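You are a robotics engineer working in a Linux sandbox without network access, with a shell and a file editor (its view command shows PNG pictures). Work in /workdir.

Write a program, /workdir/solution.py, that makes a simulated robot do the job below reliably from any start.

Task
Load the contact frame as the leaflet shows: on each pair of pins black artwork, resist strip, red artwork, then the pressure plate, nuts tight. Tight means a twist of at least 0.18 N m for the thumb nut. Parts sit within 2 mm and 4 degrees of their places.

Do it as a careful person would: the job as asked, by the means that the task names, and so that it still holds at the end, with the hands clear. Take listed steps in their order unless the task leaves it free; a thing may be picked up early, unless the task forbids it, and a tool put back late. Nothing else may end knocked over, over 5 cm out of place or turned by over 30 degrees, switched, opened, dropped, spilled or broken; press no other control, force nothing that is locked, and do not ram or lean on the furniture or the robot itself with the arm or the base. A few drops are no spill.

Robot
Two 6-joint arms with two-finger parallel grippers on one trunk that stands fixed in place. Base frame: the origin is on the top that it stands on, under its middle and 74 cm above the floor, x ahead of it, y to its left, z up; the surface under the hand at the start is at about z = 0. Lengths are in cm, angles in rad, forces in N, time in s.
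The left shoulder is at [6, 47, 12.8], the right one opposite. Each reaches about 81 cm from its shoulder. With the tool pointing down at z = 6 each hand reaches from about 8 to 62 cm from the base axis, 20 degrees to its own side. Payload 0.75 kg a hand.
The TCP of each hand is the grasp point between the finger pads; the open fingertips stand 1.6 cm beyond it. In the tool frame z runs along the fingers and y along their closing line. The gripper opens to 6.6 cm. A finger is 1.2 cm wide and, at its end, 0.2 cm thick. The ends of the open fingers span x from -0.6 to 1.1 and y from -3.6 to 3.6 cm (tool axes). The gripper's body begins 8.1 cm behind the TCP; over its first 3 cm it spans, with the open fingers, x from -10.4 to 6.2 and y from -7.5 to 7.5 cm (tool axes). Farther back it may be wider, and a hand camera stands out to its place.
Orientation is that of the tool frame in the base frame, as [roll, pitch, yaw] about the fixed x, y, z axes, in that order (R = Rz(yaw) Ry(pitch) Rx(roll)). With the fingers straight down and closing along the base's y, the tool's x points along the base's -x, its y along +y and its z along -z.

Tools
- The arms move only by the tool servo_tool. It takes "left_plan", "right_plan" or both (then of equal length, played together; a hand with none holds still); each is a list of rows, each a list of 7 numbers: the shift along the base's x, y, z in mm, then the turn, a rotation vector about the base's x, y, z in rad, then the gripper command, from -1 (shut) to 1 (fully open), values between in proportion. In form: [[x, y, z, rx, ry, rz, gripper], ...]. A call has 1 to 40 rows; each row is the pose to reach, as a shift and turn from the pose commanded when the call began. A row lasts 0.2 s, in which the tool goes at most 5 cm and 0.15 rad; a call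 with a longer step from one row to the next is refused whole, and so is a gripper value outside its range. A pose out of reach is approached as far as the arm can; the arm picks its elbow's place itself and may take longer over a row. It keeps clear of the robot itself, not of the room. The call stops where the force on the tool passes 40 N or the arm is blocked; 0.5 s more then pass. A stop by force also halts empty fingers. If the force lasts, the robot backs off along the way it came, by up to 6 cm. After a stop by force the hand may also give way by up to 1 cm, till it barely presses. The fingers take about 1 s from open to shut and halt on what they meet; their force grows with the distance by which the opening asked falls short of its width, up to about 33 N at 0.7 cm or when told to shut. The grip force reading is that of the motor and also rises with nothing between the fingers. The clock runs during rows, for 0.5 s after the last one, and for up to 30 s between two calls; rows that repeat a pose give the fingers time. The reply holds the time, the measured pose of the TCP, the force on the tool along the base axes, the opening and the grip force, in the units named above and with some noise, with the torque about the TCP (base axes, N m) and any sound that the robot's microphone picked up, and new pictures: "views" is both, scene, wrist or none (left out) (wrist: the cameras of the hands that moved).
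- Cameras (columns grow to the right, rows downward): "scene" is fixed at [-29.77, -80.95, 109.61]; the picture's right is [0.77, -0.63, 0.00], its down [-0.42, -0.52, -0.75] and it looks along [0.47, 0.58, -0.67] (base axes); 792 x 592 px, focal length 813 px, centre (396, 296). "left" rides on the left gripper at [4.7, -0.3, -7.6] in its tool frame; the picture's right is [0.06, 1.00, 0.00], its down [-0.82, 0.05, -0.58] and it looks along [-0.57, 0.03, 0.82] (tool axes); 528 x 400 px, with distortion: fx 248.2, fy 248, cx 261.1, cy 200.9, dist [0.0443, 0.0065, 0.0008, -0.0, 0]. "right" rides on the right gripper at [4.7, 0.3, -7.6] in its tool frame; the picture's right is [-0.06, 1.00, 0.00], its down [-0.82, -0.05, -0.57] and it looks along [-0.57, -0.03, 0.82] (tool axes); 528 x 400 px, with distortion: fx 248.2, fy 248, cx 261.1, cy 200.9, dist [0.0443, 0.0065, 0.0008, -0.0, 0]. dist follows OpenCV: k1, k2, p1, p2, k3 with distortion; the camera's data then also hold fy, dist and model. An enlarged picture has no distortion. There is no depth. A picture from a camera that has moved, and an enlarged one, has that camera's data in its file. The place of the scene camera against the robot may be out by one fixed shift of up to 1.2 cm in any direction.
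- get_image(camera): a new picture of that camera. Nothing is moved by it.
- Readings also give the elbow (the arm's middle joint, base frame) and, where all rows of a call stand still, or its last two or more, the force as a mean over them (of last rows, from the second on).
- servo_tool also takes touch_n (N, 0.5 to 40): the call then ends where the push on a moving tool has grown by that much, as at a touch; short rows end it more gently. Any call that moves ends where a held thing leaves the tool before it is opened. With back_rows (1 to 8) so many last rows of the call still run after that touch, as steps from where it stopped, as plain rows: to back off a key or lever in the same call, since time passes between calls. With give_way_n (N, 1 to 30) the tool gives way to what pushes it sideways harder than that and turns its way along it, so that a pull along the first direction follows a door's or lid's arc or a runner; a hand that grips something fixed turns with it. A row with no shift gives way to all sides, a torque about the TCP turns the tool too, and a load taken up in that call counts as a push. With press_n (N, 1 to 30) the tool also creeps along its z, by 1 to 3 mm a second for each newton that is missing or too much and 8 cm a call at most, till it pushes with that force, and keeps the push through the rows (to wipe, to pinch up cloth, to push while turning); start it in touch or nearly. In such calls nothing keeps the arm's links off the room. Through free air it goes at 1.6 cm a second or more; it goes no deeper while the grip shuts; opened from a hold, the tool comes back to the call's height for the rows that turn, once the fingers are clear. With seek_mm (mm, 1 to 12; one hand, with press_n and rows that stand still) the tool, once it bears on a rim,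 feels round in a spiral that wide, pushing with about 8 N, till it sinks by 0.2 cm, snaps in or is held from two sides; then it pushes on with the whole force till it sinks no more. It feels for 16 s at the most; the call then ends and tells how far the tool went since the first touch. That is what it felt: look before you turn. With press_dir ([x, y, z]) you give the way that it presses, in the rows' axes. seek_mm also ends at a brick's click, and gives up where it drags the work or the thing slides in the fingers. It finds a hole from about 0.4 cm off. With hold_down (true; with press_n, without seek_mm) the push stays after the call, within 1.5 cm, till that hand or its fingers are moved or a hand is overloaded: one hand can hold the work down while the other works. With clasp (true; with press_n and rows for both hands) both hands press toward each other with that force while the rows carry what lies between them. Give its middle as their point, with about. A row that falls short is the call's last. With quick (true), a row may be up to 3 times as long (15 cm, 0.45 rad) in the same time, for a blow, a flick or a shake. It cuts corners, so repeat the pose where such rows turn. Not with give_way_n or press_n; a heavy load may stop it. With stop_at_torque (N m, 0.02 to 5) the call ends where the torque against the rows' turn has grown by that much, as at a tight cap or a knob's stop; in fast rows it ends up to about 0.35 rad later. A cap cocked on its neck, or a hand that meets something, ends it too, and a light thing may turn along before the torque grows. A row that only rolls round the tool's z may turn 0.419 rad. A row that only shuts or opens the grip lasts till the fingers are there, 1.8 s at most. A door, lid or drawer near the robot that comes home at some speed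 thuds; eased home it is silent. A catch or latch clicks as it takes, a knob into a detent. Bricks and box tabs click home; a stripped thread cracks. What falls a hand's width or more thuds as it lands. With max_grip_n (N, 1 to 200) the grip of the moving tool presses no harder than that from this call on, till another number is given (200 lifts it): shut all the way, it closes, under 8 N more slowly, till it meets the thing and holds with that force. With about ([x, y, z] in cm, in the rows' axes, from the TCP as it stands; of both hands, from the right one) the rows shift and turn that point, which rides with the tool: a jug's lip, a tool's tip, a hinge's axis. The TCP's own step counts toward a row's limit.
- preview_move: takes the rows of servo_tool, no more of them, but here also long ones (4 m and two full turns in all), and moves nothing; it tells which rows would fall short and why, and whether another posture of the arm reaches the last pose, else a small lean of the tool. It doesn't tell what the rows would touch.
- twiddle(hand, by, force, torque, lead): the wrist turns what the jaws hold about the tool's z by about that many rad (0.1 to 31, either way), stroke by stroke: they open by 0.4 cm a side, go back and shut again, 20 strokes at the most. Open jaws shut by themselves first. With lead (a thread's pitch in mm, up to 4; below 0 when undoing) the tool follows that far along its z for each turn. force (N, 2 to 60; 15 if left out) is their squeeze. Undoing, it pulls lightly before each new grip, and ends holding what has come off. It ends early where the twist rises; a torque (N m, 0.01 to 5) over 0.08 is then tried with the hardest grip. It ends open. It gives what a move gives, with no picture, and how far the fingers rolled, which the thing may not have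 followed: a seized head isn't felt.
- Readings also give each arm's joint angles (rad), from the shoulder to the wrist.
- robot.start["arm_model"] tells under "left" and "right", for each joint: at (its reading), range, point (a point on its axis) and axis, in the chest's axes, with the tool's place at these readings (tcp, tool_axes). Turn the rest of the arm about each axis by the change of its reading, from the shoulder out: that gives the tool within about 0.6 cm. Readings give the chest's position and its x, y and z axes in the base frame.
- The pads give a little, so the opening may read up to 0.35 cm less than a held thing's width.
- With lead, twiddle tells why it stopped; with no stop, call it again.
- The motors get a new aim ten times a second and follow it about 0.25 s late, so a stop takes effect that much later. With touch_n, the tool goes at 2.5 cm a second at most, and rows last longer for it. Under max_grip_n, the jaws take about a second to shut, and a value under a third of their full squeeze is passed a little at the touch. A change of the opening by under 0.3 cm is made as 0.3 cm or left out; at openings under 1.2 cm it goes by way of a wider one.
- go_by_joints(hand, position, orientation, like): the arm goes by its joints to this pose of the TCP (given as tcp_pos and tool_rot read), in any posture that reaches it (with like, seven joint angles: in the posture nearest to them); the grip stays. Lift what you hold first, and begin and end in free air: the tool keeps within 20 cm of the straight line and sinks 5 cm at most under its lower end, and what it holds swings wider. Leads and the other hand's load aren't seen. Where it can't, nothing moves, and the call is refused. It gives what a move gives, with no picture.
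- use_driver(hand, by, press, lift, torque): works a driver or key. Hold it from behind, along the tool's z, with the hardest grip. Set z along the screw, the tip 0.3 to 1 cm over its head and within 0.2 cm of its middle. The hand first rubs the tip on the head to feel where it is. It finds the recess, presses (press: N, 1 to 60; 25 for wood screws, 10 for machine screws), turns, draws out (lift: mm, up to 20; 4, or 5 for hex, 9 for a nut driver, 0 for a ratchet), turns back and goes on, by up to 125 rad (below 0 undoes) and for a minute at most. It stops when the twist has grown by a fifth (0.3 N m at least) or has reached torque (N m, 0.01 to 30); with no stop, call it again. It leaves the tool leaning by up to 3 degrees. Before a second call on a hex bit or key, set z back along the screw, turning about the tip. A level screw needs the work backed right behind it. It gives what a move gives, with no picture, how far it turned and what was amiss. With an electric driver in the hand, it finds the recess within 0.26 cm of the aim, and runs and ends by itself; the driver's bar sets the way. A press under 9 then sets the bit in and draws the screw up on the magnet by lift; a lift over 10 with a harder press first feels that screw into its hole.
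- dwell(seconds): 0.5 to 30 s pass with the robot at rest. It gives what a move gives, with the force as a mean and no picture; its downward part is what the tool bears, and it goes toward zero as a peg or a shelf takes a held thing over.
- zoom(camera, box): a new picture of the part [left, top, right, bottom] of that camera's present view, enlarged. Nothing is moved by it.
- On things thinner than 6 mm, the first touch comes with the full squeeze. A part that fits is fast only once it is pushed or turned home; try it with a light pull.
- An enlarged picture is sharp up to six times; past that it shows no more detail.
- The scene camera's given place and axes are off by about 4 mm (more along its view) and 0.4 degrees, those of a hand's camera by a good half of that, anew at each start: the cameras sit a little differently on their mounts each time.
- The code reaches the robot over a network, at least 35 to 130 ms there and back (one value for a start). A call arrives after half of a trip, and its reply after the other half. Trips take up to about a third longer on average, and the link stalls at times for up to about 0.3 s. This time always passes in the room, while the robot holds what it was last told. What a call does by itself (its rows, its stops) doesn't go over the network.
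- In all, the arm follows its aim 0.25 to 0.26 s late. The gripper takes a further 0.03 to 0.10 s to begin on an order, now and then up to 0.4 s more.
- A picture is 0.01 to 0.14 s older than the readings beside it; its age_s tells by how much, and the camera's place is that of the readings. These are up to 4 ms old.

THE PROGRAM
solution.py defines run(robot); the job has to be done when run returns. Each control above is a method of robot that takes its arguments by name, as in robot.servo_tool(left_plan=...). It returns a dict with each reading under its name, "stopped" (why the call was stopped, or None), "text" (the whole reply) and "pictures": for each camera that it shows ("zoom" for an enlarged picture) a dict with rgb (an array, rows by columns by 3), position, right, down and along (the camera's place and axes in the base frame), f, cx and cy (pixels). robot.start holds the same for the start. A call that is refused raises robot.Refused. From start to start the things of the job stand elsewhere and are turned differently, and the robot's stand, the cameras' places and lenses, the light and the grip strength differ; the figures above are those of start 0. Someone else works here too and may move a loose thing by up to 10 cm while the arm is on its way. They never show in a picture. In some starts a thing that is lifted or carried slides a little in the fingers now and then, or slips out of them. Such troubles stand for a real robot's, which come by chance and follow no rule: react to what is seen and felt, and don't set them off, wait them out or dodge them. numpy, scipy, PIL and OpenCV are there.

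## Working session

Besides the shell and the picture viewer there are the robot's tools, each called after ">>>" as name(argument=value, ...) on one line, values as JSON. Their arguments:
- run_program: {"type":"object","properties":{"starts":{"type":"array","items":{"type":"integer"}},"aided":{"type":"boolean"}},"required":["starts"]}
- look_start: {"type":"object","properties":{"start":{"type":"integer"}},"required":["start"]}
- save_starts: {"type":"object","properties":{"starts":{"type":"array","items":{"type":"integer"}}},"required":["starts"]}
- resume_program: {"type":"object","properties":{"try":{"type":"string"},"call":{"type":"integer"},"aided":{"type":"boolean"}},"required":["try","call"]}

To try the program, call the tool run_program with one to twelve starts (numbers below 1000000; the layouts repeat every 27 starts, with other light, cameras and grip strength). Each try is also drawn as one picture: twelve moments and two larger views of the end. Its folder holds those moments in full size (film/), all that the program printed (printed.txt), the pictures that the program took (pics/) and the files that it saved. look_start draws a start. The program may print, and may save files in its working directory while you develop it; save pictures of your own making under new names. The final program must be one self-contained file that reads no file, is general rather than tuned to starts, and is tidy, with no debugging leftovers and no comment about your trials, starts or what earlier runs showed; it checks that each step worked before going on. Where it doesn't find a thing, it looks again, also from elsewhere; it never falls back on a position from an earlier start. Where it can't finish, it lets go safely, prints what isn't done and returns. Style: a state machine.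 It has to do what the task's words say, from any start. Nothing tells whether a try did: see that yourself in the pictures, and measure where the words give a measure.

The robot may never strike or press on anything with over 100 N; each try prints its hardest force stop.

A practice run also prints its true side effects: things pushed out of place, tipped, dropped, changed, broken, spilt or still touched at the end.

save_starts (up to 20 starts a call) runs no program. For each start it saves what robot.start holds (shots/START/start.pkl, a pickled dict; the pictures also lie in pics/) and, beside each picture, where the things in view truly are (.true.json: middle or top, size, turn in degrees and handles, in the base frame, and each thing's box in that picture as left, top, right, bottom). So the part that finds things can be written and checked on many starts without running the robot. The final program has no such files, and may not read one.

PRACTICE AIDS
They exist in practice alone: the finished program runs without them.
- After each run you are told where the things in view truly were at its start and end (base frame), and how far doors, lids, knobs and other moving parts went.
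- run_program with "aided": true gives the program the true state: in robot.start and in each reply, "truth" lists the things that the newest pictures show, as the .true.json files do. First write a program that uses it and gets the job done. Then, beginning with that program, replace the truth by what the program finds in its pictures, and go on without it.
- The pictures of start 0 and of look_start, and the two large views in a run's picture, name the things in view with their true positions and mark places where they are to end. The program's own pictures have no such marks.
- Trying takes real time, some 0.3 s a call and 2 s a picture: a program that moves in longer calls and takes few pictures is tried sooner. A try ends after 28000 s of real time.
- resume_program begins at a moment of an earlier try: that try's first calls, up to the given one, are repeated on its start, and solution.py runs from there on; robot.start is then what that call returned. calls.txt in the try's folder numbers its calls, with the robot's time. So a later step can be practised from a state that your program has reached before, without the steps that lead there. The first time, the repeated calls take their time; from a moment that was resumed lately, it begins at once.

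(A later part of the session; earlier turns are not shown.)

```bash
cd /workdir && for s in 91 92; do echo == $s; grep -v preview runs/079_start$s/log.txt | tac | sed '/INJECTED/q' | tac | grep -E "SLIDE|PICK t|TROUBLE|first_allowed.*tips\[[ 0-9.-]+ +-?[0-4]\.[0-9 ]\]" | sed 's/left (.*)) //; s/the left hand stopped: stopped in row 1 (left hand)://' | cut -c1-110; done; python3 - <<'E'
import cv2,glob,numpy as np
ims=[]
for s in (91,92):
    fs=sorted(glob.glob(f'runs/079_start{s}/d*_Strip.jpg'))
    for f in (fs[-20],fs[-9],fs[-1]):
        im=cv2.imread(f); im=cv2.resize(im,(528,400)); cv2.putText(im,str(s),(5,390),0,.7,(255,255,255),2); ims.append(im)
cv2.imwrite('v/a.png',np.vstack([np.hstack(ims[:3]),np.hstack(ims[3:])]))
E
```

```text
== 91
[495] TROUBLE dropped at [31. 24. 11.]
[511] TROUBLE the resist strip is not in its place
[516] PICK t=625 resist strip(30.8,25.6,2.69|0)
[516] SLIDE_OUT t=625 resist strip(30.8,25.6,2.69|0)
[517]    first_allowed left n39 k0 cost1.3 tips[27.3 25.7  4. ] head-90 lean0
[530] PICK t=642 resist strip(22.7,26.5,2.34|-10)
[531]    first_allowed left n7 k0 cost2.1 tips[20.8 26.7  1.9] head-18 lean17
[538] TROUBLE  the force on the tool passed its limit at 48 N (the readings are from after the stop); the comm
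[545] PICK t=658 resist strip(22.7,26.5,2.32|-10)
[546]    first_allowed left n8 k0 cost2.2 tips[20.8 26.7  1.9] head-18 lean18
[553] TROUBLE  the force on the tool passed its limit at 45 N (the readings are from after the stop); the comm
[560] PICK t=674 resist strip(22.7,26.5,2.37|-10)
[561]    first_allowed left n8 k0 cost2.5 tips[20.7 26.7  2. ] head-18 lean18
[569] TROUBLE  the force on the tool passed its limit at 40 N (the readings are from after the stop); the comm
[576] PICK t=691 resist strip(22.7,26.5,2.36|-10)
[577]    first_allowed left n8 k0 cost2.1 tips[20.7 26.7  2. ] head-18 lean18
[584] TROUBLE  the force on the tool passed its limit at 52 N (the readings are from after the stop); the comm
[591] PICK t=707 resist strip(22.7,26.6,2.27|-10)
[592]    first_allowed left n7 k0 cost2.2 tips[20.7 26.8  1.8] head-17 lean17
[600] TROUBLE  the force on the tool passed its limit at 47 N (the readings are from after the stop); the comm
[607] PICK t=723 resist strip(22.7,26.6,2.23|-10)
[608]    first_allowed left n7 k0 cost3.4 tips[20.7 26.7  1.5] head-15 lean18
[616] TROUBLE  the force on the tool passed its limit at 51 N (the readings are from after the stop); the comm
[623] PICK t=740 resist strip(22.7,26.6,2.26|-10)
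[624]    first_allowed left n7 k0 cost2.8 tips[20.7 26.6  1.5] head-20 lean15
[631] TROUBLE  the force on the tool passed its limit at 57 N (the readings are from after the stop); the comm
[642] PICK t=763 resist strip(22.7,26.5,2.29|-10)
[643]    first_allowed left n7 k0 cost3.3 tips[20.7 26.7  1.9] head-22 lean26
[650] TROUBLE  the force on the tool passed its limit at 43 N (the readings are from after the stop); the comm
[661] PICK t=789 resist strip(22.8,26.5,2.25|-10)
[662]    first_allowed left n8 k0 cost2.4 tips[20.8 26.7  1.9] head-18 lean18
[669] TROUBLE  the force on the tool passed its limit at 46 N (the readings are from after the stop); the comm
[676] PICK t=808 resist strip(22.7,26.6,2.20|-10)
[677]    first_allowed left n7 k0 cost2.5 tips[20.7 26.7  1.4] head-20 lean16
== 92
[394] TROUBLE dropped at [35. 28. 11.]
[400] PICK t=468 resist strip(36.3,31.0,1.40|-42)
[401]    first_allowed left n9 k0 cost4.2 tips[34.8 32.4  0.7] head-45 lean20
[401] SLIDE_OUT t=468 resist strip(36.3,31.0,1.40|-42)
[402]    first_allowed left n64 k0 cost0.4 tips[33.7 33.4  2.8] head-30 lean20
[416] PICK t=488 resist strip(32.2,35.6,1.40|-23)
[417]    first_allowed left n15 k0 cost1.0 tips[30.3 36.4  0.7] head-26 lean20
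[427] TROUBLE  the force on the tool passed its limit at 40 N (the readings are from after the stop); the comm
[434] PICK t=508 resist strip(32.2,35.5,1.40|-23)
[435]    first_allowed left n16 k0 cost1.4 tips[30.4 36.3  0.7] head-26 lean20
[448] TROUBLE  the force on the tool passed its limit at 40 N (the readings are from after the stop); the comm
[455] PICK t=531 resist strip(32.2,35.5,1.40|-23)
[456]    first_allowed left n16 k0 cost1.3 tips[30.4 36.3  0.7] head-26 lean20
[464] TROUBLE  the force on the tool passed its limit at 48 N (the readings are from after the stop); the comm
[471] PICK t=552 resist strip(32.3,35.6,1.40|-23)
[472]    first_allowed left n17 k0 cost1.1 tips[30.5 36.4  1. ] head-23 lean20
[472] SLIDE_OUT t=552 resist strip(32.3,35.6,1.40|-23)
[473]    first_allowed left n67 k0 cost0.3 tips[35.5 34.2  2.8] head0 lean20
[488] PICK t=576 resist strip(39.5,32.3,0.83|-19)
[489]    first_allowed left n7 k0 cost1.7 tips[41.3 31.5  0.5] head167 lean20
[499] TROUBLE the left hand is held off [40.7 32.2  1.8]
[506] PICK t=602 resist strip(39.5,32.3,0.84|-18)
[507]    first_allowed left n8 k0 cost2.0 tips[37.5 32.8  0.4] head-24 lean18
[516] TROUBLE the left hand is held off [38.5 33.   1.8]
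[523] PICK t=623 resist strip(39.5,32.3,0.77|-18)
[524]    first_allowed left n7 k0 cost2.0 tips[41.4 31.6  0.4] head-24 lean18
[533] TROUBLE the left hand is held off [42.3 31.7  1.8]
[540] PICK t=646 resist strip(39.5,32.3,0.82|-18)
[541]    first_allowed left n8 k0 cost4.1 tips[37.6 32.9  0.4] head167 lean20
[541] SLIDE_OUT t=646 resist strip(39.5,32.3,0.82|-18)
[542]    first_allowed left n66 k0 cost0.6 tips[36.2 33.5  2.3] head-60 lean0
[556] PICK t=665 resist strip(36.3,34.2,0.00|-6)
[557]    first_allowed left n1 k0 cost4.1 tips[38.3 34.   0. ] head174 lean20
[566] TROUBLE the left hand is held off [37.6 34.   1.4]
[573] PICK t=691 resist strip(36.3,34.2,0.00|-6)
[574]    first_allowed left n1 k0 cost7.3 tips[38.3 34.   0. ] head174 lean20
[583] TROUBLE the left hand is held off [37.5 34.1  1.4]
[590] PICK t=716 resist strip(36.3,34.2,0.00|-6)
[591]    first_allowed left n1 k0 cost10.2 tips[38.3 34.   0. ] head174 lean20
[600] TROUBLE the left hand is held off [37.6 34.1  1.4]
[607] PICK t=740 resist strip(36.4,34.2,0.00|-6)
[608]    first_allowed left n1 k0 cost13.7 tips[38.4 33.9  0. ] head174 lean20
[615] TROUBLE  the force on the tool passed its limit at 40 N (the readings are from after the stop); the comm
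[622] PICK t=762 resist strip(36.3,34.2,0.00|-6)
[623]    first_allowed left n1 k0 cost13.6 tips[38.3 34.   0. ] head174 lean20
[638] TROUBLE  the force on the tool passed its limit at 44 N (the readings are from after the stop); the comm
[645] PICK t=794 resist strip(36.4,34.2,0.00|-6)
[646]    first_allowed left n1 k0 cost14.0 tips[38.4 34.   0. ] head174 lean20
[661] TROUBLE  the force on the tool passed its limit at 51 N (the readings are from after the stop); the comm
[668] PICK t=824 resist strip(36.4,34.2,0.00|-6)
[669]    first_allowed left n1 k0 cost14.8 tips[38.4 34.   0. ] head174 lean20
[679] TROUBLE the left hand is held off [37.6 34.   1.4]
[686] PICK t=850 resist strip(36.4,34.2,0.00|-6)
[687]    first_allowed left n1 k0 cost18.6 tips[38.4 34.   0. ] head174 lean20
[696] TROUBLE the left hand is held off [37.6 34.   1.4]
[703] PICK t=878 resist strip(36.3,34.2,0.00|-6)
[704]    first_allowed left n1 k0 cost20.7 tips[38.3 34.   0. ] head174 lean20
[713] TROUBLE the left hand is held off [37.6 34.   1.4]
[720] PICK t=905 resist strip(36.3,34.1,0.00|-6)
[721]    first_allowed left n1 k0 cost23.8 tips[38.3 33.9  0. ] head174 lean20
```

View /workdir/v/a.png

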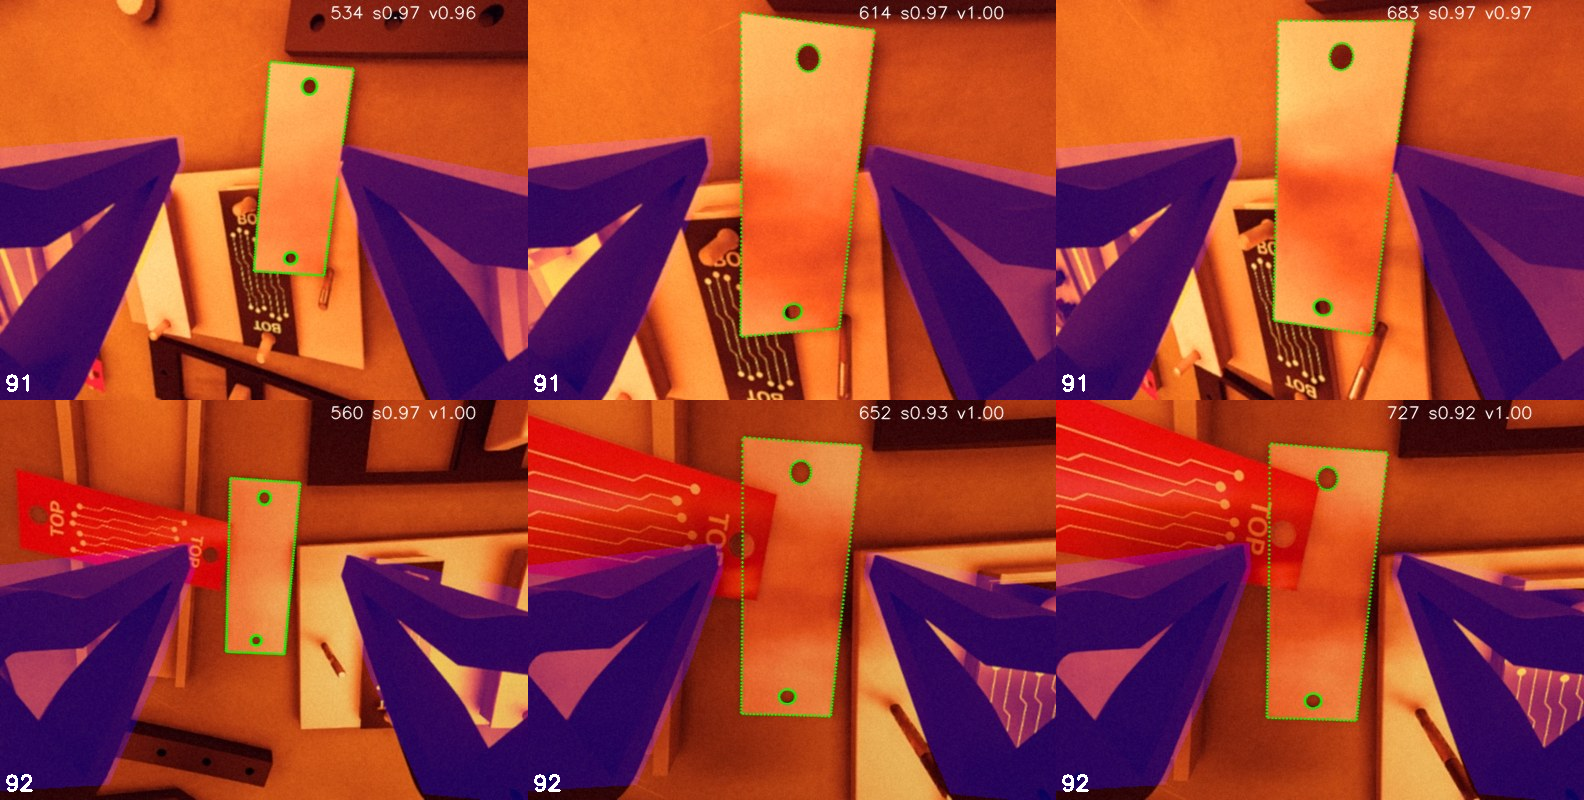

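```bash
cd /workdir && wc -l src/*.py && cat mk.sh && cat src/70_job.py
```

```text
   81 src/10_geom.py
  286 src/20_edges.py
  125 src/30_shapes.py
  106 src/33_kinds.py
  142 src/35_search.py
  421 src/40_arm.py
  119 src/50_bench.py
  408 src/60_hand.py
  296 src/70_job.py
 1984 total
#!/bin/bash
# usage: mk.sh [dev tail files]
cd /workdir
python3 - "$@" <<'P'
import glob,sys
parts=[open(f).read().strip('\n') for f in sorted(glob.glob('src/*.py'))+sys.argv[1:]]
open('solution.py','w').write('\n\n\n'.join(parts)+'\n')
P
python3 -c "import ast;ast.parse(open('solution.py').read())" && wc -l solution.py
# ---------------------------------------------------------------------------
# The job, as a state machine
# ---------------------------------------------------------------------------


class State(Enum):
    START = auto()
    FIND_FRAME = auto()
    CALIBRATE = auto()
    SURVEY = auto()
    NEXT_STEP = auto()
    FIND_PART = auto()
    PICK = auto()
    DRAW_HOLDER = auto()
    SLIDE_OUT = auto()
    PASS_ON = auto()
    PLACE = auto()
    CHECK = auto()
    SCREW = auto()
    INSPECT = auto()
    RECOVER = auto()
    GIVE_UP = auto()
    LEAVE = auto()
    DONE = auto()


class Job:
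    TROUBLES_PER_STEP = 10
    AWKWARD = 3.5   # the cost above which a grasp is left to the other hand

    def __init__(self, robot):
        self.robot, self.bench = robot, Bench()
        self.main, self.helper = (Hand(robot, side, self.bench) for side in ("left", "right"))
        self.hand = self.main           # the hand that is at work; the other one is parked
        self.seat = None                # the seat that is being filled
        self.part = None                # the loose part that is meant for it
        self.last_seen = None           # where a part that has gone missing was
        self.frame_known = False
        self.draws_left = 2             # how often the pin holder may still be drawn out by 2 cm
        self.slides_left = 3            # how often a strip may still be slid out of a tight spot
        first, second = self.bench.seats[-2:]
        # A nut tightened alone would tip the plate, so the first is only run down before the second is tight.
        self.screwing = [(first, 0.07), (second, None), (first, None), (second, None)]
        self.trouble, self.troubles = None, 0
        self.faults = []

    def run(self):
        state = State.START
        while state is not State.DONE:
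            try:
                state = getattr(self, state.name.lower())()
            except Exception as trouble:    # whatever it was, the hand has to get clear of the work
                print(f"{state.name}: {trouble}")
                self.trouble, self.troubles = trouble, self.troubles + 1
                state = {State.GIVE_UP: State.LEAVE, State.LEAVE: State.DONE}.get(state, State.RECOVER)
                if state is State.RECOVER and self.troubles > self.TROUBLES_PER_STEP:
                    state = State.GIVE_UP
        self.report()

    # ----- helpers

    def use(self, hand):
        if hand is not self.hand:
            self.hand.park()
            self.hand = hand
        return hand

    def from_shoulder(self, thing):
        return norm((thing.at - self.main.chain.shoulder)[:2])

    def from_seat(self, thing):
        return norm((thing.at - self.bench.seated(self.seat).at)[:2])

    def scene_view(self):
        view = View(self.robot.get_image(camera="scene")["pictures"]["scene"])
        return view, view.read_pose

    def take_stock(self, view, camera, doubt=0.0):
        """Notes whatever a view shows of the things that are lacking."""
        bench = self.bench
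        overhead = Overhead(view, camera, bench.frame.at, 40, askew=self.troubles > 0)
        if self.troubles and not doubt:     # a trouble may have shifted the frame
            for fit in overhead.find(bench.frame)[:1]:
                found = at_rest(FRAME, camera, fit)
                if norm(pose_gap(bench.frame.T, found) * (1, 1, 0, 0, 0, 10)) > 0.5:
                    bench.frame.T = found
        for thing in [thing for kind in bench.lacking() for thing in overhead.things(kind)]:
            thing.spread += doubt
            bench.note(thing)

    def search(self, kinds, near, looks):
        """Looks over the bench, from near a place outward, till none of these kinds is lacking."""
        for k, sight in enumerate(self.use(self.main).lookouts(near, self.bench.frame.at, looks)):
            self.take_stock(*sight)
            if k % 6 == 5:
                self.take_stock(*self.scene_view(), doubt=1.0)
            if not set(kinds) & set(self.bench.lacking()):
                break

    # ----- states

    def start(self):
        self.helper.park()
        self.main.park()
        return State.FIND_FRAME

    def find_frame(self):
        frame, middle = self.bench.frame, np.array([32.0, 0.0, 0.0])
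        near = frame.at if self.main.calibrated else middle + (0, 15, 0)
        views = self.use(self.main).lookouts(near, middle, 3)
        for view, camera in views if self.main.calibrated else chain([self.scene_view()], views):
            fits = Overhead(view, camera, middle, 42).find(frame, shown=0.3 if self.hand.load else 0.5)
            if fits:
                frame.T = at_rest(FRAME, camera, fits[0])
                self.frame_known = True
                return State.NEXT_STEP if self.main.calibrated else State.CALIBRATE
        raise Trouble("the contact frame is nowhere to be seen")

    def calibrate(self):
        self.main.calibrate(self.bench.frame, 10, leans=(-25, -8, 10, 28))
        return State.SURVEY

    def survey(self):
        """Looks for everything once, beginning with the far side, where the leaflet stands in the hand's way."""
        middle = self.bench.frame.at
        for view in self.main.views_of(middle + (20, 0, 0), 32, (15, 30), headings=[np.pi]):
            self.take_stock(view, self.main.camera)
        self.search(self.bench.lacking(), middle, 1)
        return State.NEXT_STEP

    def next_step(self):
        self.main.variety = self.helper.variety = 0.4 * max(self.troubles - 1, 0)
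        if self.hand.load:
            return State.PLACE if self.hand is self.main else State.PASS_ON
        self.seat = next((seat for seat in self.bench.seats if not seat.filled), None)
        if self.seat:
            return State.FIND_PART
        return State.SCREW if self.screwing else State.INSPECT

    def find_part(self):
        kind = self.seat.kind
        if self.last_seen is not None or not self.bench.loose(kind):
            self.search([kind], self.bench.frame.at if self.last_seen is None else self.last_seen, 3)
            self.last_seen = None
            if self.seat.tried and kind in self.bench.lacking():
                return State.CHECK
        if not self.bench.loose(kind):
            raise Trouble(f"no {kind.name} is to be seen")
        self.part = min(self.bench.loose(kind), key=self.from_shoulder if kind is PIN else self.from_seat)
        return State.PICK

    def pick(self):
        """The main hand takes the part; where that is awkward or impossible, the helper does."""
        part, hand = self.part, self.use(self.main)
        grasp = hand.first_allowed(hand.grasps(part))
        cramped = part.kind is PIN and self.from_shoulder(part) < 16 and (grasp is None or self.troubles)
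        if cramped and self.draws_left and len(self.bench.loose(PIN)) > 1:
            return State.DRAW_HOLDER
        awkward = grasp is None or grasp.cost > self.AWKWARD
        by_frame = norm(part.at - self.bench.frame.at) < 17
        if part.kind in STRIPS and by_frame and self.slides_left and (awkward or self.troubles > 3):
            return State.SLIDE_OUT
        if awkward:
            other = next(iter(self.helper.grasps(part)), None)
            if other and (grasp is None or other.cost + 1 < grasp.cost):
                hand = self.use(self.helper)
                if not hand.calibrated:
                    hand.calibrate(part, 7, leans=(-8, 10, 28))
                grasp = hand.first_allowed(hand.grasps(part))
        if grasp is None:
            raise Trouble(f"the {part.kind.name} at {part.at.round(1)} cannot be reached")
        self.use(hand).pick(part, grasp.meaning)
        self.part = None
        return State.NEXT_STEP

    def draw_holder(self):
        """Draws the holder away from the arm's own base by another pin, to make room round the one that is wanted."""
        hand, bench = self.main, self.bench
        way = 2 * unit((self.part.at - hand.chain.shoulder) * (1, 1, 0))
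        self.draws_left -= 1
        for pin in sorted(bench.loose(PIN), key=lambda pin: norm(pin.at - self.part.at))[1:]:
            grasp = hand.first_allowed(hand.grasps(pin))
            if grasp:
                hand.drag(pin, grasp.meaning, way)
                break
        self.last_seen, self.part, self.troubles = self.part.at * (1, 1, 0), None, 0
        bench.things = [thing for thing in bench.things if thing.kind not in (PIN, HOLDER)]
        return State.NEXT_STEP

    def slide_out(self):
        """Slides a strip that has fallen on or against the frame till one end of it stands free."""
        part, hand = self.part, self.main
        self.bench.forget(part)
        self.slides_left -= 1

        def room_at_end(length):
            end = [(share * length, y, 0.5) for share, y in product((1.4, 1.8), (-3.5, 0, 3.5))]
            return self.bench.gaps(apply(part.T, end)).min()

        length = max((-8, 8), key=room_at_end)
        hand.slide(part, length)
        self.last_seen, self.part, self.troubles = apply(part.T, (length, 0, 0)) * (1, 1, 0), None, 1
        return State.NEXT_STEP

    def pass_on(self):
        """The helper lays its load where the main hand can take it with ease."""
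        kind = self.helper.load.kind
        for T in self.bench.free_places(kind, self.helper.tool[:3, 3]):
            choice = self.helper.best_turn(T, 0.5)
            if choice and choice.cost < self.AWKWARD and any(
                    grasp.cost < self.AWKWARD - 1 for grasp in self.main.grasps(Thing(kind, T))):
                self.helper.set_down(T @ choice.meaning)
                self.troubles += 1
                return State.NEXT_STEP
        raise Trouble(f"there is no place to pass the {kind.name} on")

    def place(self):
        self.main.insert(self.seat)
        return State.CHECK

    def check(self):
        """Looks whether the part has come to sit in its place; in doubt, also from other sides."""
        seat, hand = self.seat, self.main
        place = self.bench.seated(seat).at
        rest = seat.let_go if seat.kind is NUT else 0.0
        seat.tried = True
        if not any(hand.sees_seated(seat, rest, view) for view in chain([hand.see()], hand.views_of_seat(seat))):
            self.last_seen = place if self.last_seen is None else self.last_seen
            raise Trouble(f"the {seat.kind.name} is not in its place")
        seat.filled, self.last_seen, self.troubles = True, None, 0
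        return State.NEXT_STEP

    def screw(self):
        self.main.sight_frame()
        self.main.screw(*self.screwing[0])
        self.screwing.pop(0)
        self.troubles = 0
        return State.NEXT_STEP

    def inspect(self):
        """A last look at the plate and at both nuts on it."""
        hand = self.main
        hand.sight_frame()
        for seat in self.bench.seats[-3:]:
            if not any(hand.sees_seated(seat, 0.0, view) for view in hand.views_of_seat(seat)):
                self.faults.append(f"the {seat.kind.name} is not seen seated at the end")
        return State.LEAVE

    def recover(self):
        """Gets the hand clear, and drops every belief that the trouble has put in doubt."""
        hand, trouble, at_seat = self.hand, self.trouble, False
        hand.call("dwell", seconds=1.0)
        if hand.load and not hand.holds(hand.load.kind):
            self.last_seen, hand.load = (hand.tool @ hand.load.T)[:3, 3] * (1, 1, 0), None
            at_seat = hand is self.main and norm((self.bench.seated(self.seat).at - self.last_seen)[:2]) < 2
        if not hand.load and hand.grip == -1:
            hand.set_fingers(min(hand.opening + 1.5, FULL_OPENING))
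        if apply(hand.tool, FINGERTIP)[2] < TRAVEL_HEIGHT - 3:
            hand.go(hand.lifted(hand.tool, 3), touching=True)
        if self.part:
            self.last_seen = self.part.at * (1, 1, 0)
            self.bench.forget(self.part)
            self.part = None
        if isinstance(trouble, NotSeen) and trouble.thing is self.bench.frame:
            self.frame_known = False
        if not self.frame_known:
            return State.FIND_FRAME
        if not self.main.calibrated:
            return State.CALIBRATE
        return State.CHECK if at_seat else State.NEXT_STEP

    def give_up(self):
        hand = self.hand
        if hand.load:
            for T in self.bench.free_places(hand.load.kind, hand.tool[:3, 3]):
                choice = hand.best_turn(T, 0.5)
                if choice:
                    hand.set_down(T @ choice.meaning)
                    break
        return State.LEAVE

    def leave(self):
        self.hand.park()
        return State.DONE

    def report(self):
        seats = self.bench.seats
        left = [f"a {seat.kind.name} is not in its place" for seat in seats if not seat.filled]
        left += [f"a thumb nut was felt to hold only {seat.twist:.2f} N m"
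                 for seat in seats[-2:] if seat.filled and seat.twist < TIGHT_TWIST]
        left = list(dict.fromkeys(left + self.faults))
        print("Not done: " + "; ".join(left) + "." if left else "The contact frame is loaded and its nuts are tight.")


def run(robot):
    Job(robot).run()
```

```bash
cd /workdir && cat src/60_hand.py
```

```text
# ---------------------------------------------------------------------------
# What a hand can do at the bench
# ---------------------------------------------------------------------------

NUT_IN_HAND = np.array([0.05, 0.0, 1.62])   # the point of the fingers that a nut is turned about
STROKE = 2.65                               # the wrist rolls from this angle to its opposite
SEATING_TWIST, TIGHT_TWIST = 0.12, 0.18     # N m
AMPLE_TWIST, MOST_TWIST = 0.24, 0.48        # what is aimed at, and what is not to be passed
TWIST_DOUBT = 0.05                          # what the wrist's friction may add to a reading


@dataclass
class Choice:
    """A pose that the hand could take, with its cost and what it stands for."""
    cost: float
    T: np.ndarray
    meaning: object = None


class Hand(Arm):
    def __init__(self, robot, side, bench):
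        super().__init__(robot, side)
        self.bench = bench
        self.load = None    # the thing that it holds, with its pose in tool axes
        self.variety = 0.0  # how far it strays from the cheapest pose, so as not to repeat what has failed
        self.random = np.random.default_rng(0)

    @property
    def calibrated(self):
        return len(self.calibration.sightings) >= 5

    def park(self):
        self.travel(fingertips_at(np.r_[self.chain.shoulder[:2] + (26, 0), 22], 0.0))

    # ----- choosing poses

    def rated(self, choices, opening, part=None):
        """The choices that the arm can reach and leave again, the cheapest first."""
        rated = []
        for choice in choices:
            postures = [self.posture(T) for T in (choice.T, shift(z=3) @ choice.T)]
            if all(q is not None for q in postures) and self.posture(self.raised(choice.T)) is not None:
                cost = choice.cost + self.variety * self.random.random() + max(map(self.chain.strain, postures))
                cost += self.bench.crowding(choice.T, opening, part) if cost < np.inf else 0.0
                cost += 3 * sum(norm(pose_gap(choice.T, T) / (3, 3, 3, 0.3, 0.3, 0.6)) < 1 for T in self.shunned)
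                rated += [Choice(cost, choice.T, choice.meaning)] if cost < np.inf else []
        return sorted(rated, key=lambda choice: choice.cost)

    def first_allowed(self, choices):
        return next((choice for choice in choices[:50] if self.may_travel(choice.T)), None)

    def grasps(self, part):
        """Ways to take a part; each stands for the tool's pose in the part's axes."""
        kind, choices = part.kind, []
        for (rank, (back, lean)), tilt, angle in product(enumerate(kind.holds), kind.tilts, kind.turns):
            over = turn(Z_AXIS, angle) @ shift(-back)
            drop = kind.width / 2 * np.sin(abs(tilt) * DEG)
            room = (part.T @ over)[2, 3]
            if not tilt or room > 1:
                hold = (over @ shift(z=max(kind.tips - drop, -room)) @ turn(X_AXIS, tilt * DEG)
                        @ fingertips_at(np.zeros(3), 0.0, lean * DEG))
                choices.append(Choice(0.6 * rank + abs(tilt) / 8, part.T @ hold, hold))
        return self.rated(choices, kind.opening, part)

    def viewpoints(self, point, distances, leans, headings=ANY_WAY[::2]):
        """Poses from which the camera has a point in view, at these distances and leans (degrees)."""
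        return self.rated([Choice(abs(lean - 15) / 15, self.view_pose(point, distance, heading, lean * DEG))
                           for distance, lean, heading in product(distances, leans, headings)], FULL_OPENING)

    # ----- seeing

    def see(self):
        return self.mask_load(self.look())

    def mask_load(self, view):
        view.blockers = [solid.placed(inv(self.calibration.mount)) for solid in self.load.solids] if self.load else []
        return view

    def fit(self, view, thing, T, freedom, reach):
        """Fits a thing expected at T in the camera, with an enlarged picture if it is small."""
        views = [view]
        if thing.kind.round:
            views.append(self.zoom(view, apply(T, thing.shape.edges(inv(T)[:3, 3]).at)))
        starts = [shift(1.5 * reach * x, 1.5 * reach * y) for x, y in product((-1, 0, 1), repeat=2) if x or y]
        return best_fit(views, thing.shape, T, freedom, reach, starts if freedom[0] >= reach else [])

    def sight(self, thing, freedom, reach, view=None, support=0.55):
        """Checks that a thing is about where it is believed to be, and returns the fit."""
        kind, view = thing.kind, view or self.see()
        fit = self.fit(view, thing, inv(self.camera) @ thing.T, freedom, reach)
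        plain = fit.support > 0.8 or kind.round or kind is FRAME
        if not (fit.confirms(0.02 if kind is FRAME else 0.15, support)
                and (plain or colour_of(view, thing.shape, fit.T) is kind.colour)):
            raise NotSeen(thing)
        return fit

    def track(self, part, closeness=1.0):
        """Corrects the pose of a loose part; closeness scales how far off it may be."""
        fit = self.sight(part, closeness * np.array(part.kind.play), 0.15 + 0.55 * closeness, support=0.6)
        part.T = at_rest(part.kind, self.camera, fit)

    def views_of(self, point, distance, leans, count=1, headings=ANY_WAY[::2]):
        """Goes to so many views of a point, each from another side, and yields them."""
        choices = self.viewpoints(point, (distance,), leans, headings)
        for _ in range(count):
            choice = self.first_allowed(choices)
            if choice is None:
                return
            choices = [other for other in choices if abs(wrap(yaw_of(other.T) - yaw_of(choice.T))) > 1.3]
            self.grip = self.grip if self.load else 1.0
            self.travel(choice.T)
            yield self.see()

    def lookouts(self, near, area, looks):
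        """Goes to high views, first so many of a place and then of the area round it, and yields them."""
        grid = [area + (x, y, 0) for x, y in product((-17, 0, 17), (-24, 0, 24))]
        grid = sorted((point for point in grid if norm(point - near) > 5), key=lambda point: norm(point - near))
        for point, count in [(near, looks)] + [(point, 1) for point in grid] + [(point, 3) for point in grid]:
            for view in self.views_of(point, 32, (15, 30, -5, -25), count):
                yield view, self.camera

    def track_frame(self, view, play, reach):
        """Corrects the pose of the frame, which lies flat but may have slid by about play."""
        frame = self.bench.frame
        frame.T = flat_pose(*frame.at[:2], 0.0, yaw_of(frame.T))
        frame.T = self.camera @ self.sight(frame, (play, play, 0.04, 0.0015, 0.0015, play / 12), reach, view).T

    def sight_frame(self):
        """Corrects the frame's pose from a view above it."""
        self.track_frame(next(self.views_of(self.bench.frame.at + 3 * Z_AXIS, 22, (15, 0)), None), 0.7, 0.7)

    def views_of_seat(self, seat):
        """Views of a seat from several sides; a small part's height shows only at a slant."""
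        distance, leans = (17, (-5, -15)) if seat.kind.round else (22 if seat.kind is PLATE else 17, (15, 0))
        return self.views_of(self.bench.seated(seat).at + Z_AXIS, distance, leans, 3)

    def sees_seated(self, seat, rest, view):
        """Whether a view shows the seat's part in its place, or no more than rest above it."""
        part, kind = self.bench.seated(seat), seat.kind
        freedom = (0.05, 0.05, 0.3, 0.02, 0.02, 0.001) if kind.round else (0.3, 0.3, 0.3, 0.02, 0.03, 0.05)
        try:
            fit = self.sight(Thing(kind, shift(z=rest) @ part.T, part.shape), freedom, 0.4, view, kind.support - 0.17)
        except NotSeen:
            return False
        if kind is RESIST and is_partly_dark(view, part.shape, fit.T):   # these are the black artwork's edges
            return False
        found = self.camera @ fit.T
        gaps = apply(found, kind.marks) - apply(part.T, kind.marks)
        return bool(np.abs(gaps[:, :2]).max() < 0.25 and tilt_of(found) < 6 * DEG
                    and -0.4 < gaps[:, 2].max() < rest + 0.35)

    def calibrate(self, thing, count, leans):
        """Learns the arm's true kinematics from views of a thing, each chosen to teach the most."""
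        model, aim = self.calibration, thing.at + 2 * Z_AXIS
        choices = self.viewpoints(aim, (16, 22, 30), leans)
        for _ in range(count + 4):
            if len(model.sightings) >= count:
                break
            for choice in choices:
                expected = inv(choice.T @ model.mount) @ thing.T
                choice.meaning = (-model.gain(self.posture(choice.T), expected) if model.sightings
                                  else choice.cost - norm(expected[:3, 3]))
            choice = self.first_allowed(sorted(choices, key=lambda choice: choice.meaning))
            if choice is None:
                break
            self.travel(choice.T)
            self.learn_from(thing)
            choices = [other for other in choices if other is not choice and self.posture(other.T) is not None]
        if not self.calibrated:
            raise NotSeen(thing)

    def learn_from(self, thing):
        view, T = self.see(), inv(self.camera) @ thing.T
        doubt = self.calibration.doubt(self.q, T)[:3].max()
        if doubt > 0.15:
            fits = Overhead(view, self.camera, thing.at, thing.kind.size + 2 + 3 * doubt).find(thing, shown=0.3)
            T = min((fit.T for fit in fits), key=lambda found: norm((found - T)[:3, 3]), default=T)
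        fit = self.fit(view, thing, T, (2, 2, 2, 0.15, 0.15, 1), 0.5)
        if fit.confirms(0.3):
            self.calibration.learn(self.q, fit, thing.T)

    # ----- taking and putting

    def holds(self, kind):
        return -0.45 < self.opening - kind.width < 0.45

    def take_hold(self, part, hold):
        """Shuts the fingers on a part, with the tool at pose hold in the part's axes. Returns its pose in tool axes."""
        kind = part.kind
        over = kind.height - kind.tips + 0.8
        self.grip = 2 * kind.opening / FULL_OPENING - 1
        self.travel(self.raised(shift(z=over) @ part.T @ hold))
        self.track(part)
        self.go(shift(z=over) @ part.T @ hold)
        self.track(part, 0.25)
        grasp = part.T @ hold
        grazes = apply(grasp, hand_outline(kind.opening)[0])[:, 2].min() < 0.2
        self.settle(shift(z=over - 0.4) @ grasp, sideways=0.15, vertical=0.5)
        self.settle(grasp, sideways=0.15, vertical=0.2, touching=grazes)
        in_hand = inv(self.tool) @ part.T
        in_hand[1, 3] = 0.0
        self.set_fingers(0, kind.force)
        if not self.holds(kind):
            raise Trouble(f"the fingers closed to {self.opening} cm on the {kind.name}")
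        self.bench.forget(part)
        return in_hand

    def pick(self, part, hold):
        """Takes a part and lifts it clear."""
        self.load = Thing(part.kind, self.take_hold(part, hold), HeldPin() if part.kind is PIN else None)
        if part.at[2] == Berth.top:
            self.bench.note(Thing(BERTH, shift(z=-Berth.top) @ part.T))
        for height in (0.6, 1.6, 3.0):
            self.go(shift(z=height) @ self.bench.drawn_clear(part) @ hold, touching=height < 2)
        self.measure(0.4)

    def drag(self, part, hold, way):
        """Takes hold of a part, slides it this way with whatever it stands in, and lets go."""
        self.take_hold(part, hold)
        self.go(pose(way) @ self.tool, touching=True)
        self.set_fingers(part.kind.opening)
        self.go(self.lifted(self.tool, 3))

    def slide(self, part, length):
        """Presses the shut fingers onto a strip near its leading end, and slides it along its length."""
        way, choices = length * part.T[:3, 0] * (1, 1, 0), []
        for aside, heading, lean in product((0, -1.2, 1.2), ANY_WAY[::2], (0, 20)):
            x, y, z = apply(part.T, (np.sign(length) * 3.5, aside, part.kind.height))
            T = fingertips_at((x, y, max(z, Frame.base)), heading, lean * DEG)
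            gap = min(self.bench.gap_to_posts(pose(share * way) @ T, 0.0, part) for share in np.linspace(0, 1, 9))
            choices += [Choice(abs(aside) / 2 + 1 / gap, shift(z=1.2) @ T)] if gap > 0.3 else []
        choice = self.first_allowed(self.rated(choices, 0.0, part))
        if choice is None:
            raise Trouble(f"the {part.kind.name} at {part.at.round(1)} cannot be reached")
        self.set_fingers(0, part.kind.force)
        self.travel(choice.T)
        for depth in np.arange(1, 10) * 0.5:
            pressed = shift(z=-depth) @ choice.T
            self.go(pressed, touching=True)
            if self.tool[2, 3] > pressed[2, 3] + 0.4:
                break
        self.go(pose(way) @ pressed, touching=True)
        self.go(self.lifted(self.tool, 3), touching=True)

    def measure(self, reach=0.3):
        """Finds how the load sits between the fingers, and returns the picture."""
        load, view = self.load, self.look()
        if not self.holds(load.kind):
            raise Trouble(f"the {load.kind.name} has left the fingers")
        T = inv(self.calibration.mount) @ load.T
        views = [copy.copy(view)]
        freedom = (0.2, 0.1, 0.1, 0.03, 0.06, 0.03)
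        if load.kind.round:
            views.append(self.zoom(view, apply(T, load.shape.edges(inv(T)[:3, 3]).at)))
            freedom = (0.1, 0.1, 0.04, 0.04, 0.04, 0.001)
            for each in views:
                each.free = np.ones_like(each.free)
        pads = inv(load.T) @ shift(z=1.2)
        slips = [pads @ shift(x, 0, z) @ turn(Y_AXIS, angle * DEG) @ inv(pads)
                 for x, z, angle in product((-0.5, 0, 0.5), (0, 0.5), (-12, -5, 0, 5, 12))]
        fit = best_fit(views, load.shape, T, freedom, reach, slips, sure=0.58 if load.kind is PIN else 0.8)
        if fit.support < 0.45:
            raise Trouble(f"the {load.kind.name} is not seen between the fingers")
        load.T = self.calibration.mount @ fit.T
        return self.mask_load(view)

    def best_turn(self, T, height):
        """The cheapest of the equivalent turns with which the load can be brought to a height over T."""
        kind = self.load.kind
        turns = [turn(Z_AXIS, angle) for angle in kind.turns]
        choices = [Choice(0.0, T @ shift(z=height) @ each @ inv(self.load.T), each) for each in turns]
        return self.first_allowed(self.rated(choices, kind.width + 1.2))

    def release(self):
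        self.set_fingers(self.load.kind.width + 1.2)
        self.load = None
        self.go(self.lifted(self.tool, 3))

    def set_down(self, T):
        """Lays the load on the bench at pose T."""
        def goal(height):
            return shift(z=height) @ T @ inv(self.load.T)
        kind, low = self.load.kind, max(0.08, 0.08 - apply(inv(self.load.T), FINGERTIP)[2])
        self.travel(goal(low + 2))
        self.measure()
        self.settle(goal(low + 0.8), sideways=0.2, vertical=0.2)
        self.dip(1.0, FINGERTIP)
        self.release()
        self.bench.note(Thing(kind, T))

    def insert(self, seat):
        """Brings the load onto its hole, pins or studs, and lets go only once it has gone in."""
        frame, load, kind = self.bench.frame, self.load, seat.kind
        choice = self.best_turn(frame.T @ shift(*seat.at), seat.let_go)
        if choice is None:
            raise Trouble(f"the {kind.name} cannot be brought to its place as it is held")

        def goal(height):
            return frame.T @ shift(*seat.at) @ shift(z=height) @ choice.meaning @ inv(load.T)

        def height_over_entry():
            marks = apply(load.T, kind.marks)
            return (apply(self.tool, marks) - apply(goal(seat.entry), marks))[:, 2]

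        self.travel(goal(seat.entry + 6))
        self.track_frame(self.measure(), 0.3, 0.5)
        bearing = self.random.uniform(0, 2 * np.pi)
        for attempt in range(6):
            self.go(goal(seat.entry + 0.7), touching=attempt > 0)
            self.track_frame(self.measure(), 0.05, 0.25)
            marks = apply(load.T, kind.marks)
            middle = marks.mean(0)
            slope = self.dip_slope(middle)
            aside = rot(Z_AXIS * (bearing + 2.4 * attempt)) @ X_AXIS * 0.04 * max(attempt - 1, 0)
            lead = pose(0.22 * slope / slope[2] * (1, 1, 0) + aside)
            self.settle(lead @ goal(seat.entry + 0.2), marks, 0.07, 0.1)
            self.dip(height_over_entry().mean() + (0.8 if kind.round else 0.55), middle)
            if height_over_entry().max() > -0.35:
                self.dip(height_over_entry().mean() + 0.8, middle, wiggle=0.05)
            if not kind.round:
                self.measure()
            if height_over_entry().max() < -0.25:
                break
        else:
            raise Trouble(f"the {kind.name} does not go into its place")
        height = seat.entry + height_over_entry().mean()
        while height > seat.let_go + 0.01:
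            height = max(height - 0.6, seat.let_go)
            self.go(goal(height), touching=True)
        self.release()

    # ----- screwing

    def over_nut(self, nut, height=0.0, roll=None):
        """The upright tool pose that grips a nut, at the wrist's present roll or at this one."""
        def upright(heading):
            R = hand_axes(heading)
            return pose(nut.at + (0, 0, NUT.tips + height) - R @ NUT_IN_HAND, R)
        if roll is None:
            return upright(yaw_of(self.tool) + np.pi)
        q = self.posture(upright(0.0))
        if q is None:
            raise Trouble(f"the thumb nut at {nut.at.round(1)} cannot be reached from above")
        return upright((roll - q[5]) * self.chain.forward(q)[1][5, 2])

    def knurl(self, view, nut):
        """How the ribs of the gripped nut are turned against the hand, up to a whole number of ribs."""
        angles = np.arange(8 * Nut.ribs) * np.pi / 4 / Nut.ribs
        rim = np.c_[1.26 * np.cos(angles), 1.26 * np.sin(angles), np.full(len(angles), Nut.top)]
        close = self.zoom(view, apply(nut.T, rim))
        close.free[:] = 1
        nut.T = fit_shape([close], nut.shape, nut.T, (0.1, 0.1, 0.1, 0.005, 0.005, 0.001), 0.25).T
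        green = close.sample(close.pixels(apply(nut.T, rim))[None])[0, :, 1]
        return np.angle(green @ np.exp(1j * Nut.ribs * angles)) / Nut.ribs

    def tighten(self, nut):
        """Turns the gripped nut on in short steps for as long as it resists.

        Returns the greatest twist felt once it is very tight or the fingers have slid round on it, else None.
        """
        view, held, rib = self.see(), Thing(NUT, inv(self.camera) @ nut.T), 2 * np.pi / Nut.ribs
        phase, slid, twists_felt, width = self.knurl(view, held), 0.0, [], self.opening
        lowest = self.tool[2, 3] - 0.12
        while len(twists_felt) < 3 or (max(twists_felt[-3:]) > SEATING_TWIST and self.q[5] > -1):
            self.roll(self.q[5] - 0.4 * rib, press=self.tool[2, 3] > lowest)
            twists_felt.append(self.twist)
            before, phase = phase, self.knurl(view, held)
            slid += wrap(phase - before - 0.2 * rib, rib) + 0.2 * rib
            nut.T = self.camera @ held.T
            if slid > 1.1 * rib or self.opening < width - 0.1 or self.twist > MOST_TWIST:
                return max(twists_felt)
        return None

    def screw(self, seat, gap_left=None):
        """Turns a nut down, stroke by stroke, till about this gap is left under it, or till it is tight."""
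        nut = self.bench.seated(seat)
        nut.T = shift(z=seat.let_go / 2) @ nut.T
        self.grip = 2 * NUT.opening / FULL_OPENING - 1
        self.travel(self.over_nut(nut, 3.0, STROKE))
        nut.T = self.camera @ self.sight(nut, (0.5, 0.5, 0.4, 0.005, 0.005, 0.001), 0.6).T
        self.go(self.over_nut(nut))
        twists_felt = []
        for _ in range(24):
            self.roll(STROKE)
            nut.T = self.camera @ self.sight(nut, (0.3, 0.3, 0.15, 0.005, 0.005, 0.001), 0.5).T
            gap = nut.at[2] - seat.at[2]
            to_go = np.inf if gap_left is None else 2 * np.pi * (gap - gap_left) / Nut.pitch
            if to_go < 2:
                break
            self.settle(self.over_nut(nut), (NUT_IN_HAND,), 0.07, 0.15)
            self.set_fingers(0, 200)
            if not self.holds(NUT):
                raise Trouble("the fingers missed the nut")
            twist = self.tighten(nut) if gap_left is None and gap < 0.2 else None
            if twist is None:
                self.roll(max(self.q[5] - to_go, -STROKE), press=True, stop_at_torque=SEATING_TWIST)
                if not self.holds(NUT):
                    raise Trouble("the fingers slid off the nut")
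                nut.T[:2, 3] = apply(self.tool, NUT_IN_HAND)[:2]
            else:
                twists_felt.append(twist - TWIST_DOUBT)
                seat.twist = max(twists_felt)
            self.set_fingers(NUT.opening)
            if twists_felt and (seat.twist > AMPLE_TWIST or len(twists_felt) == 3):
                break
        else:
            raise Trouble("the nut does not come tight")
        self.go(shift(z=3) @ self.tool)
```

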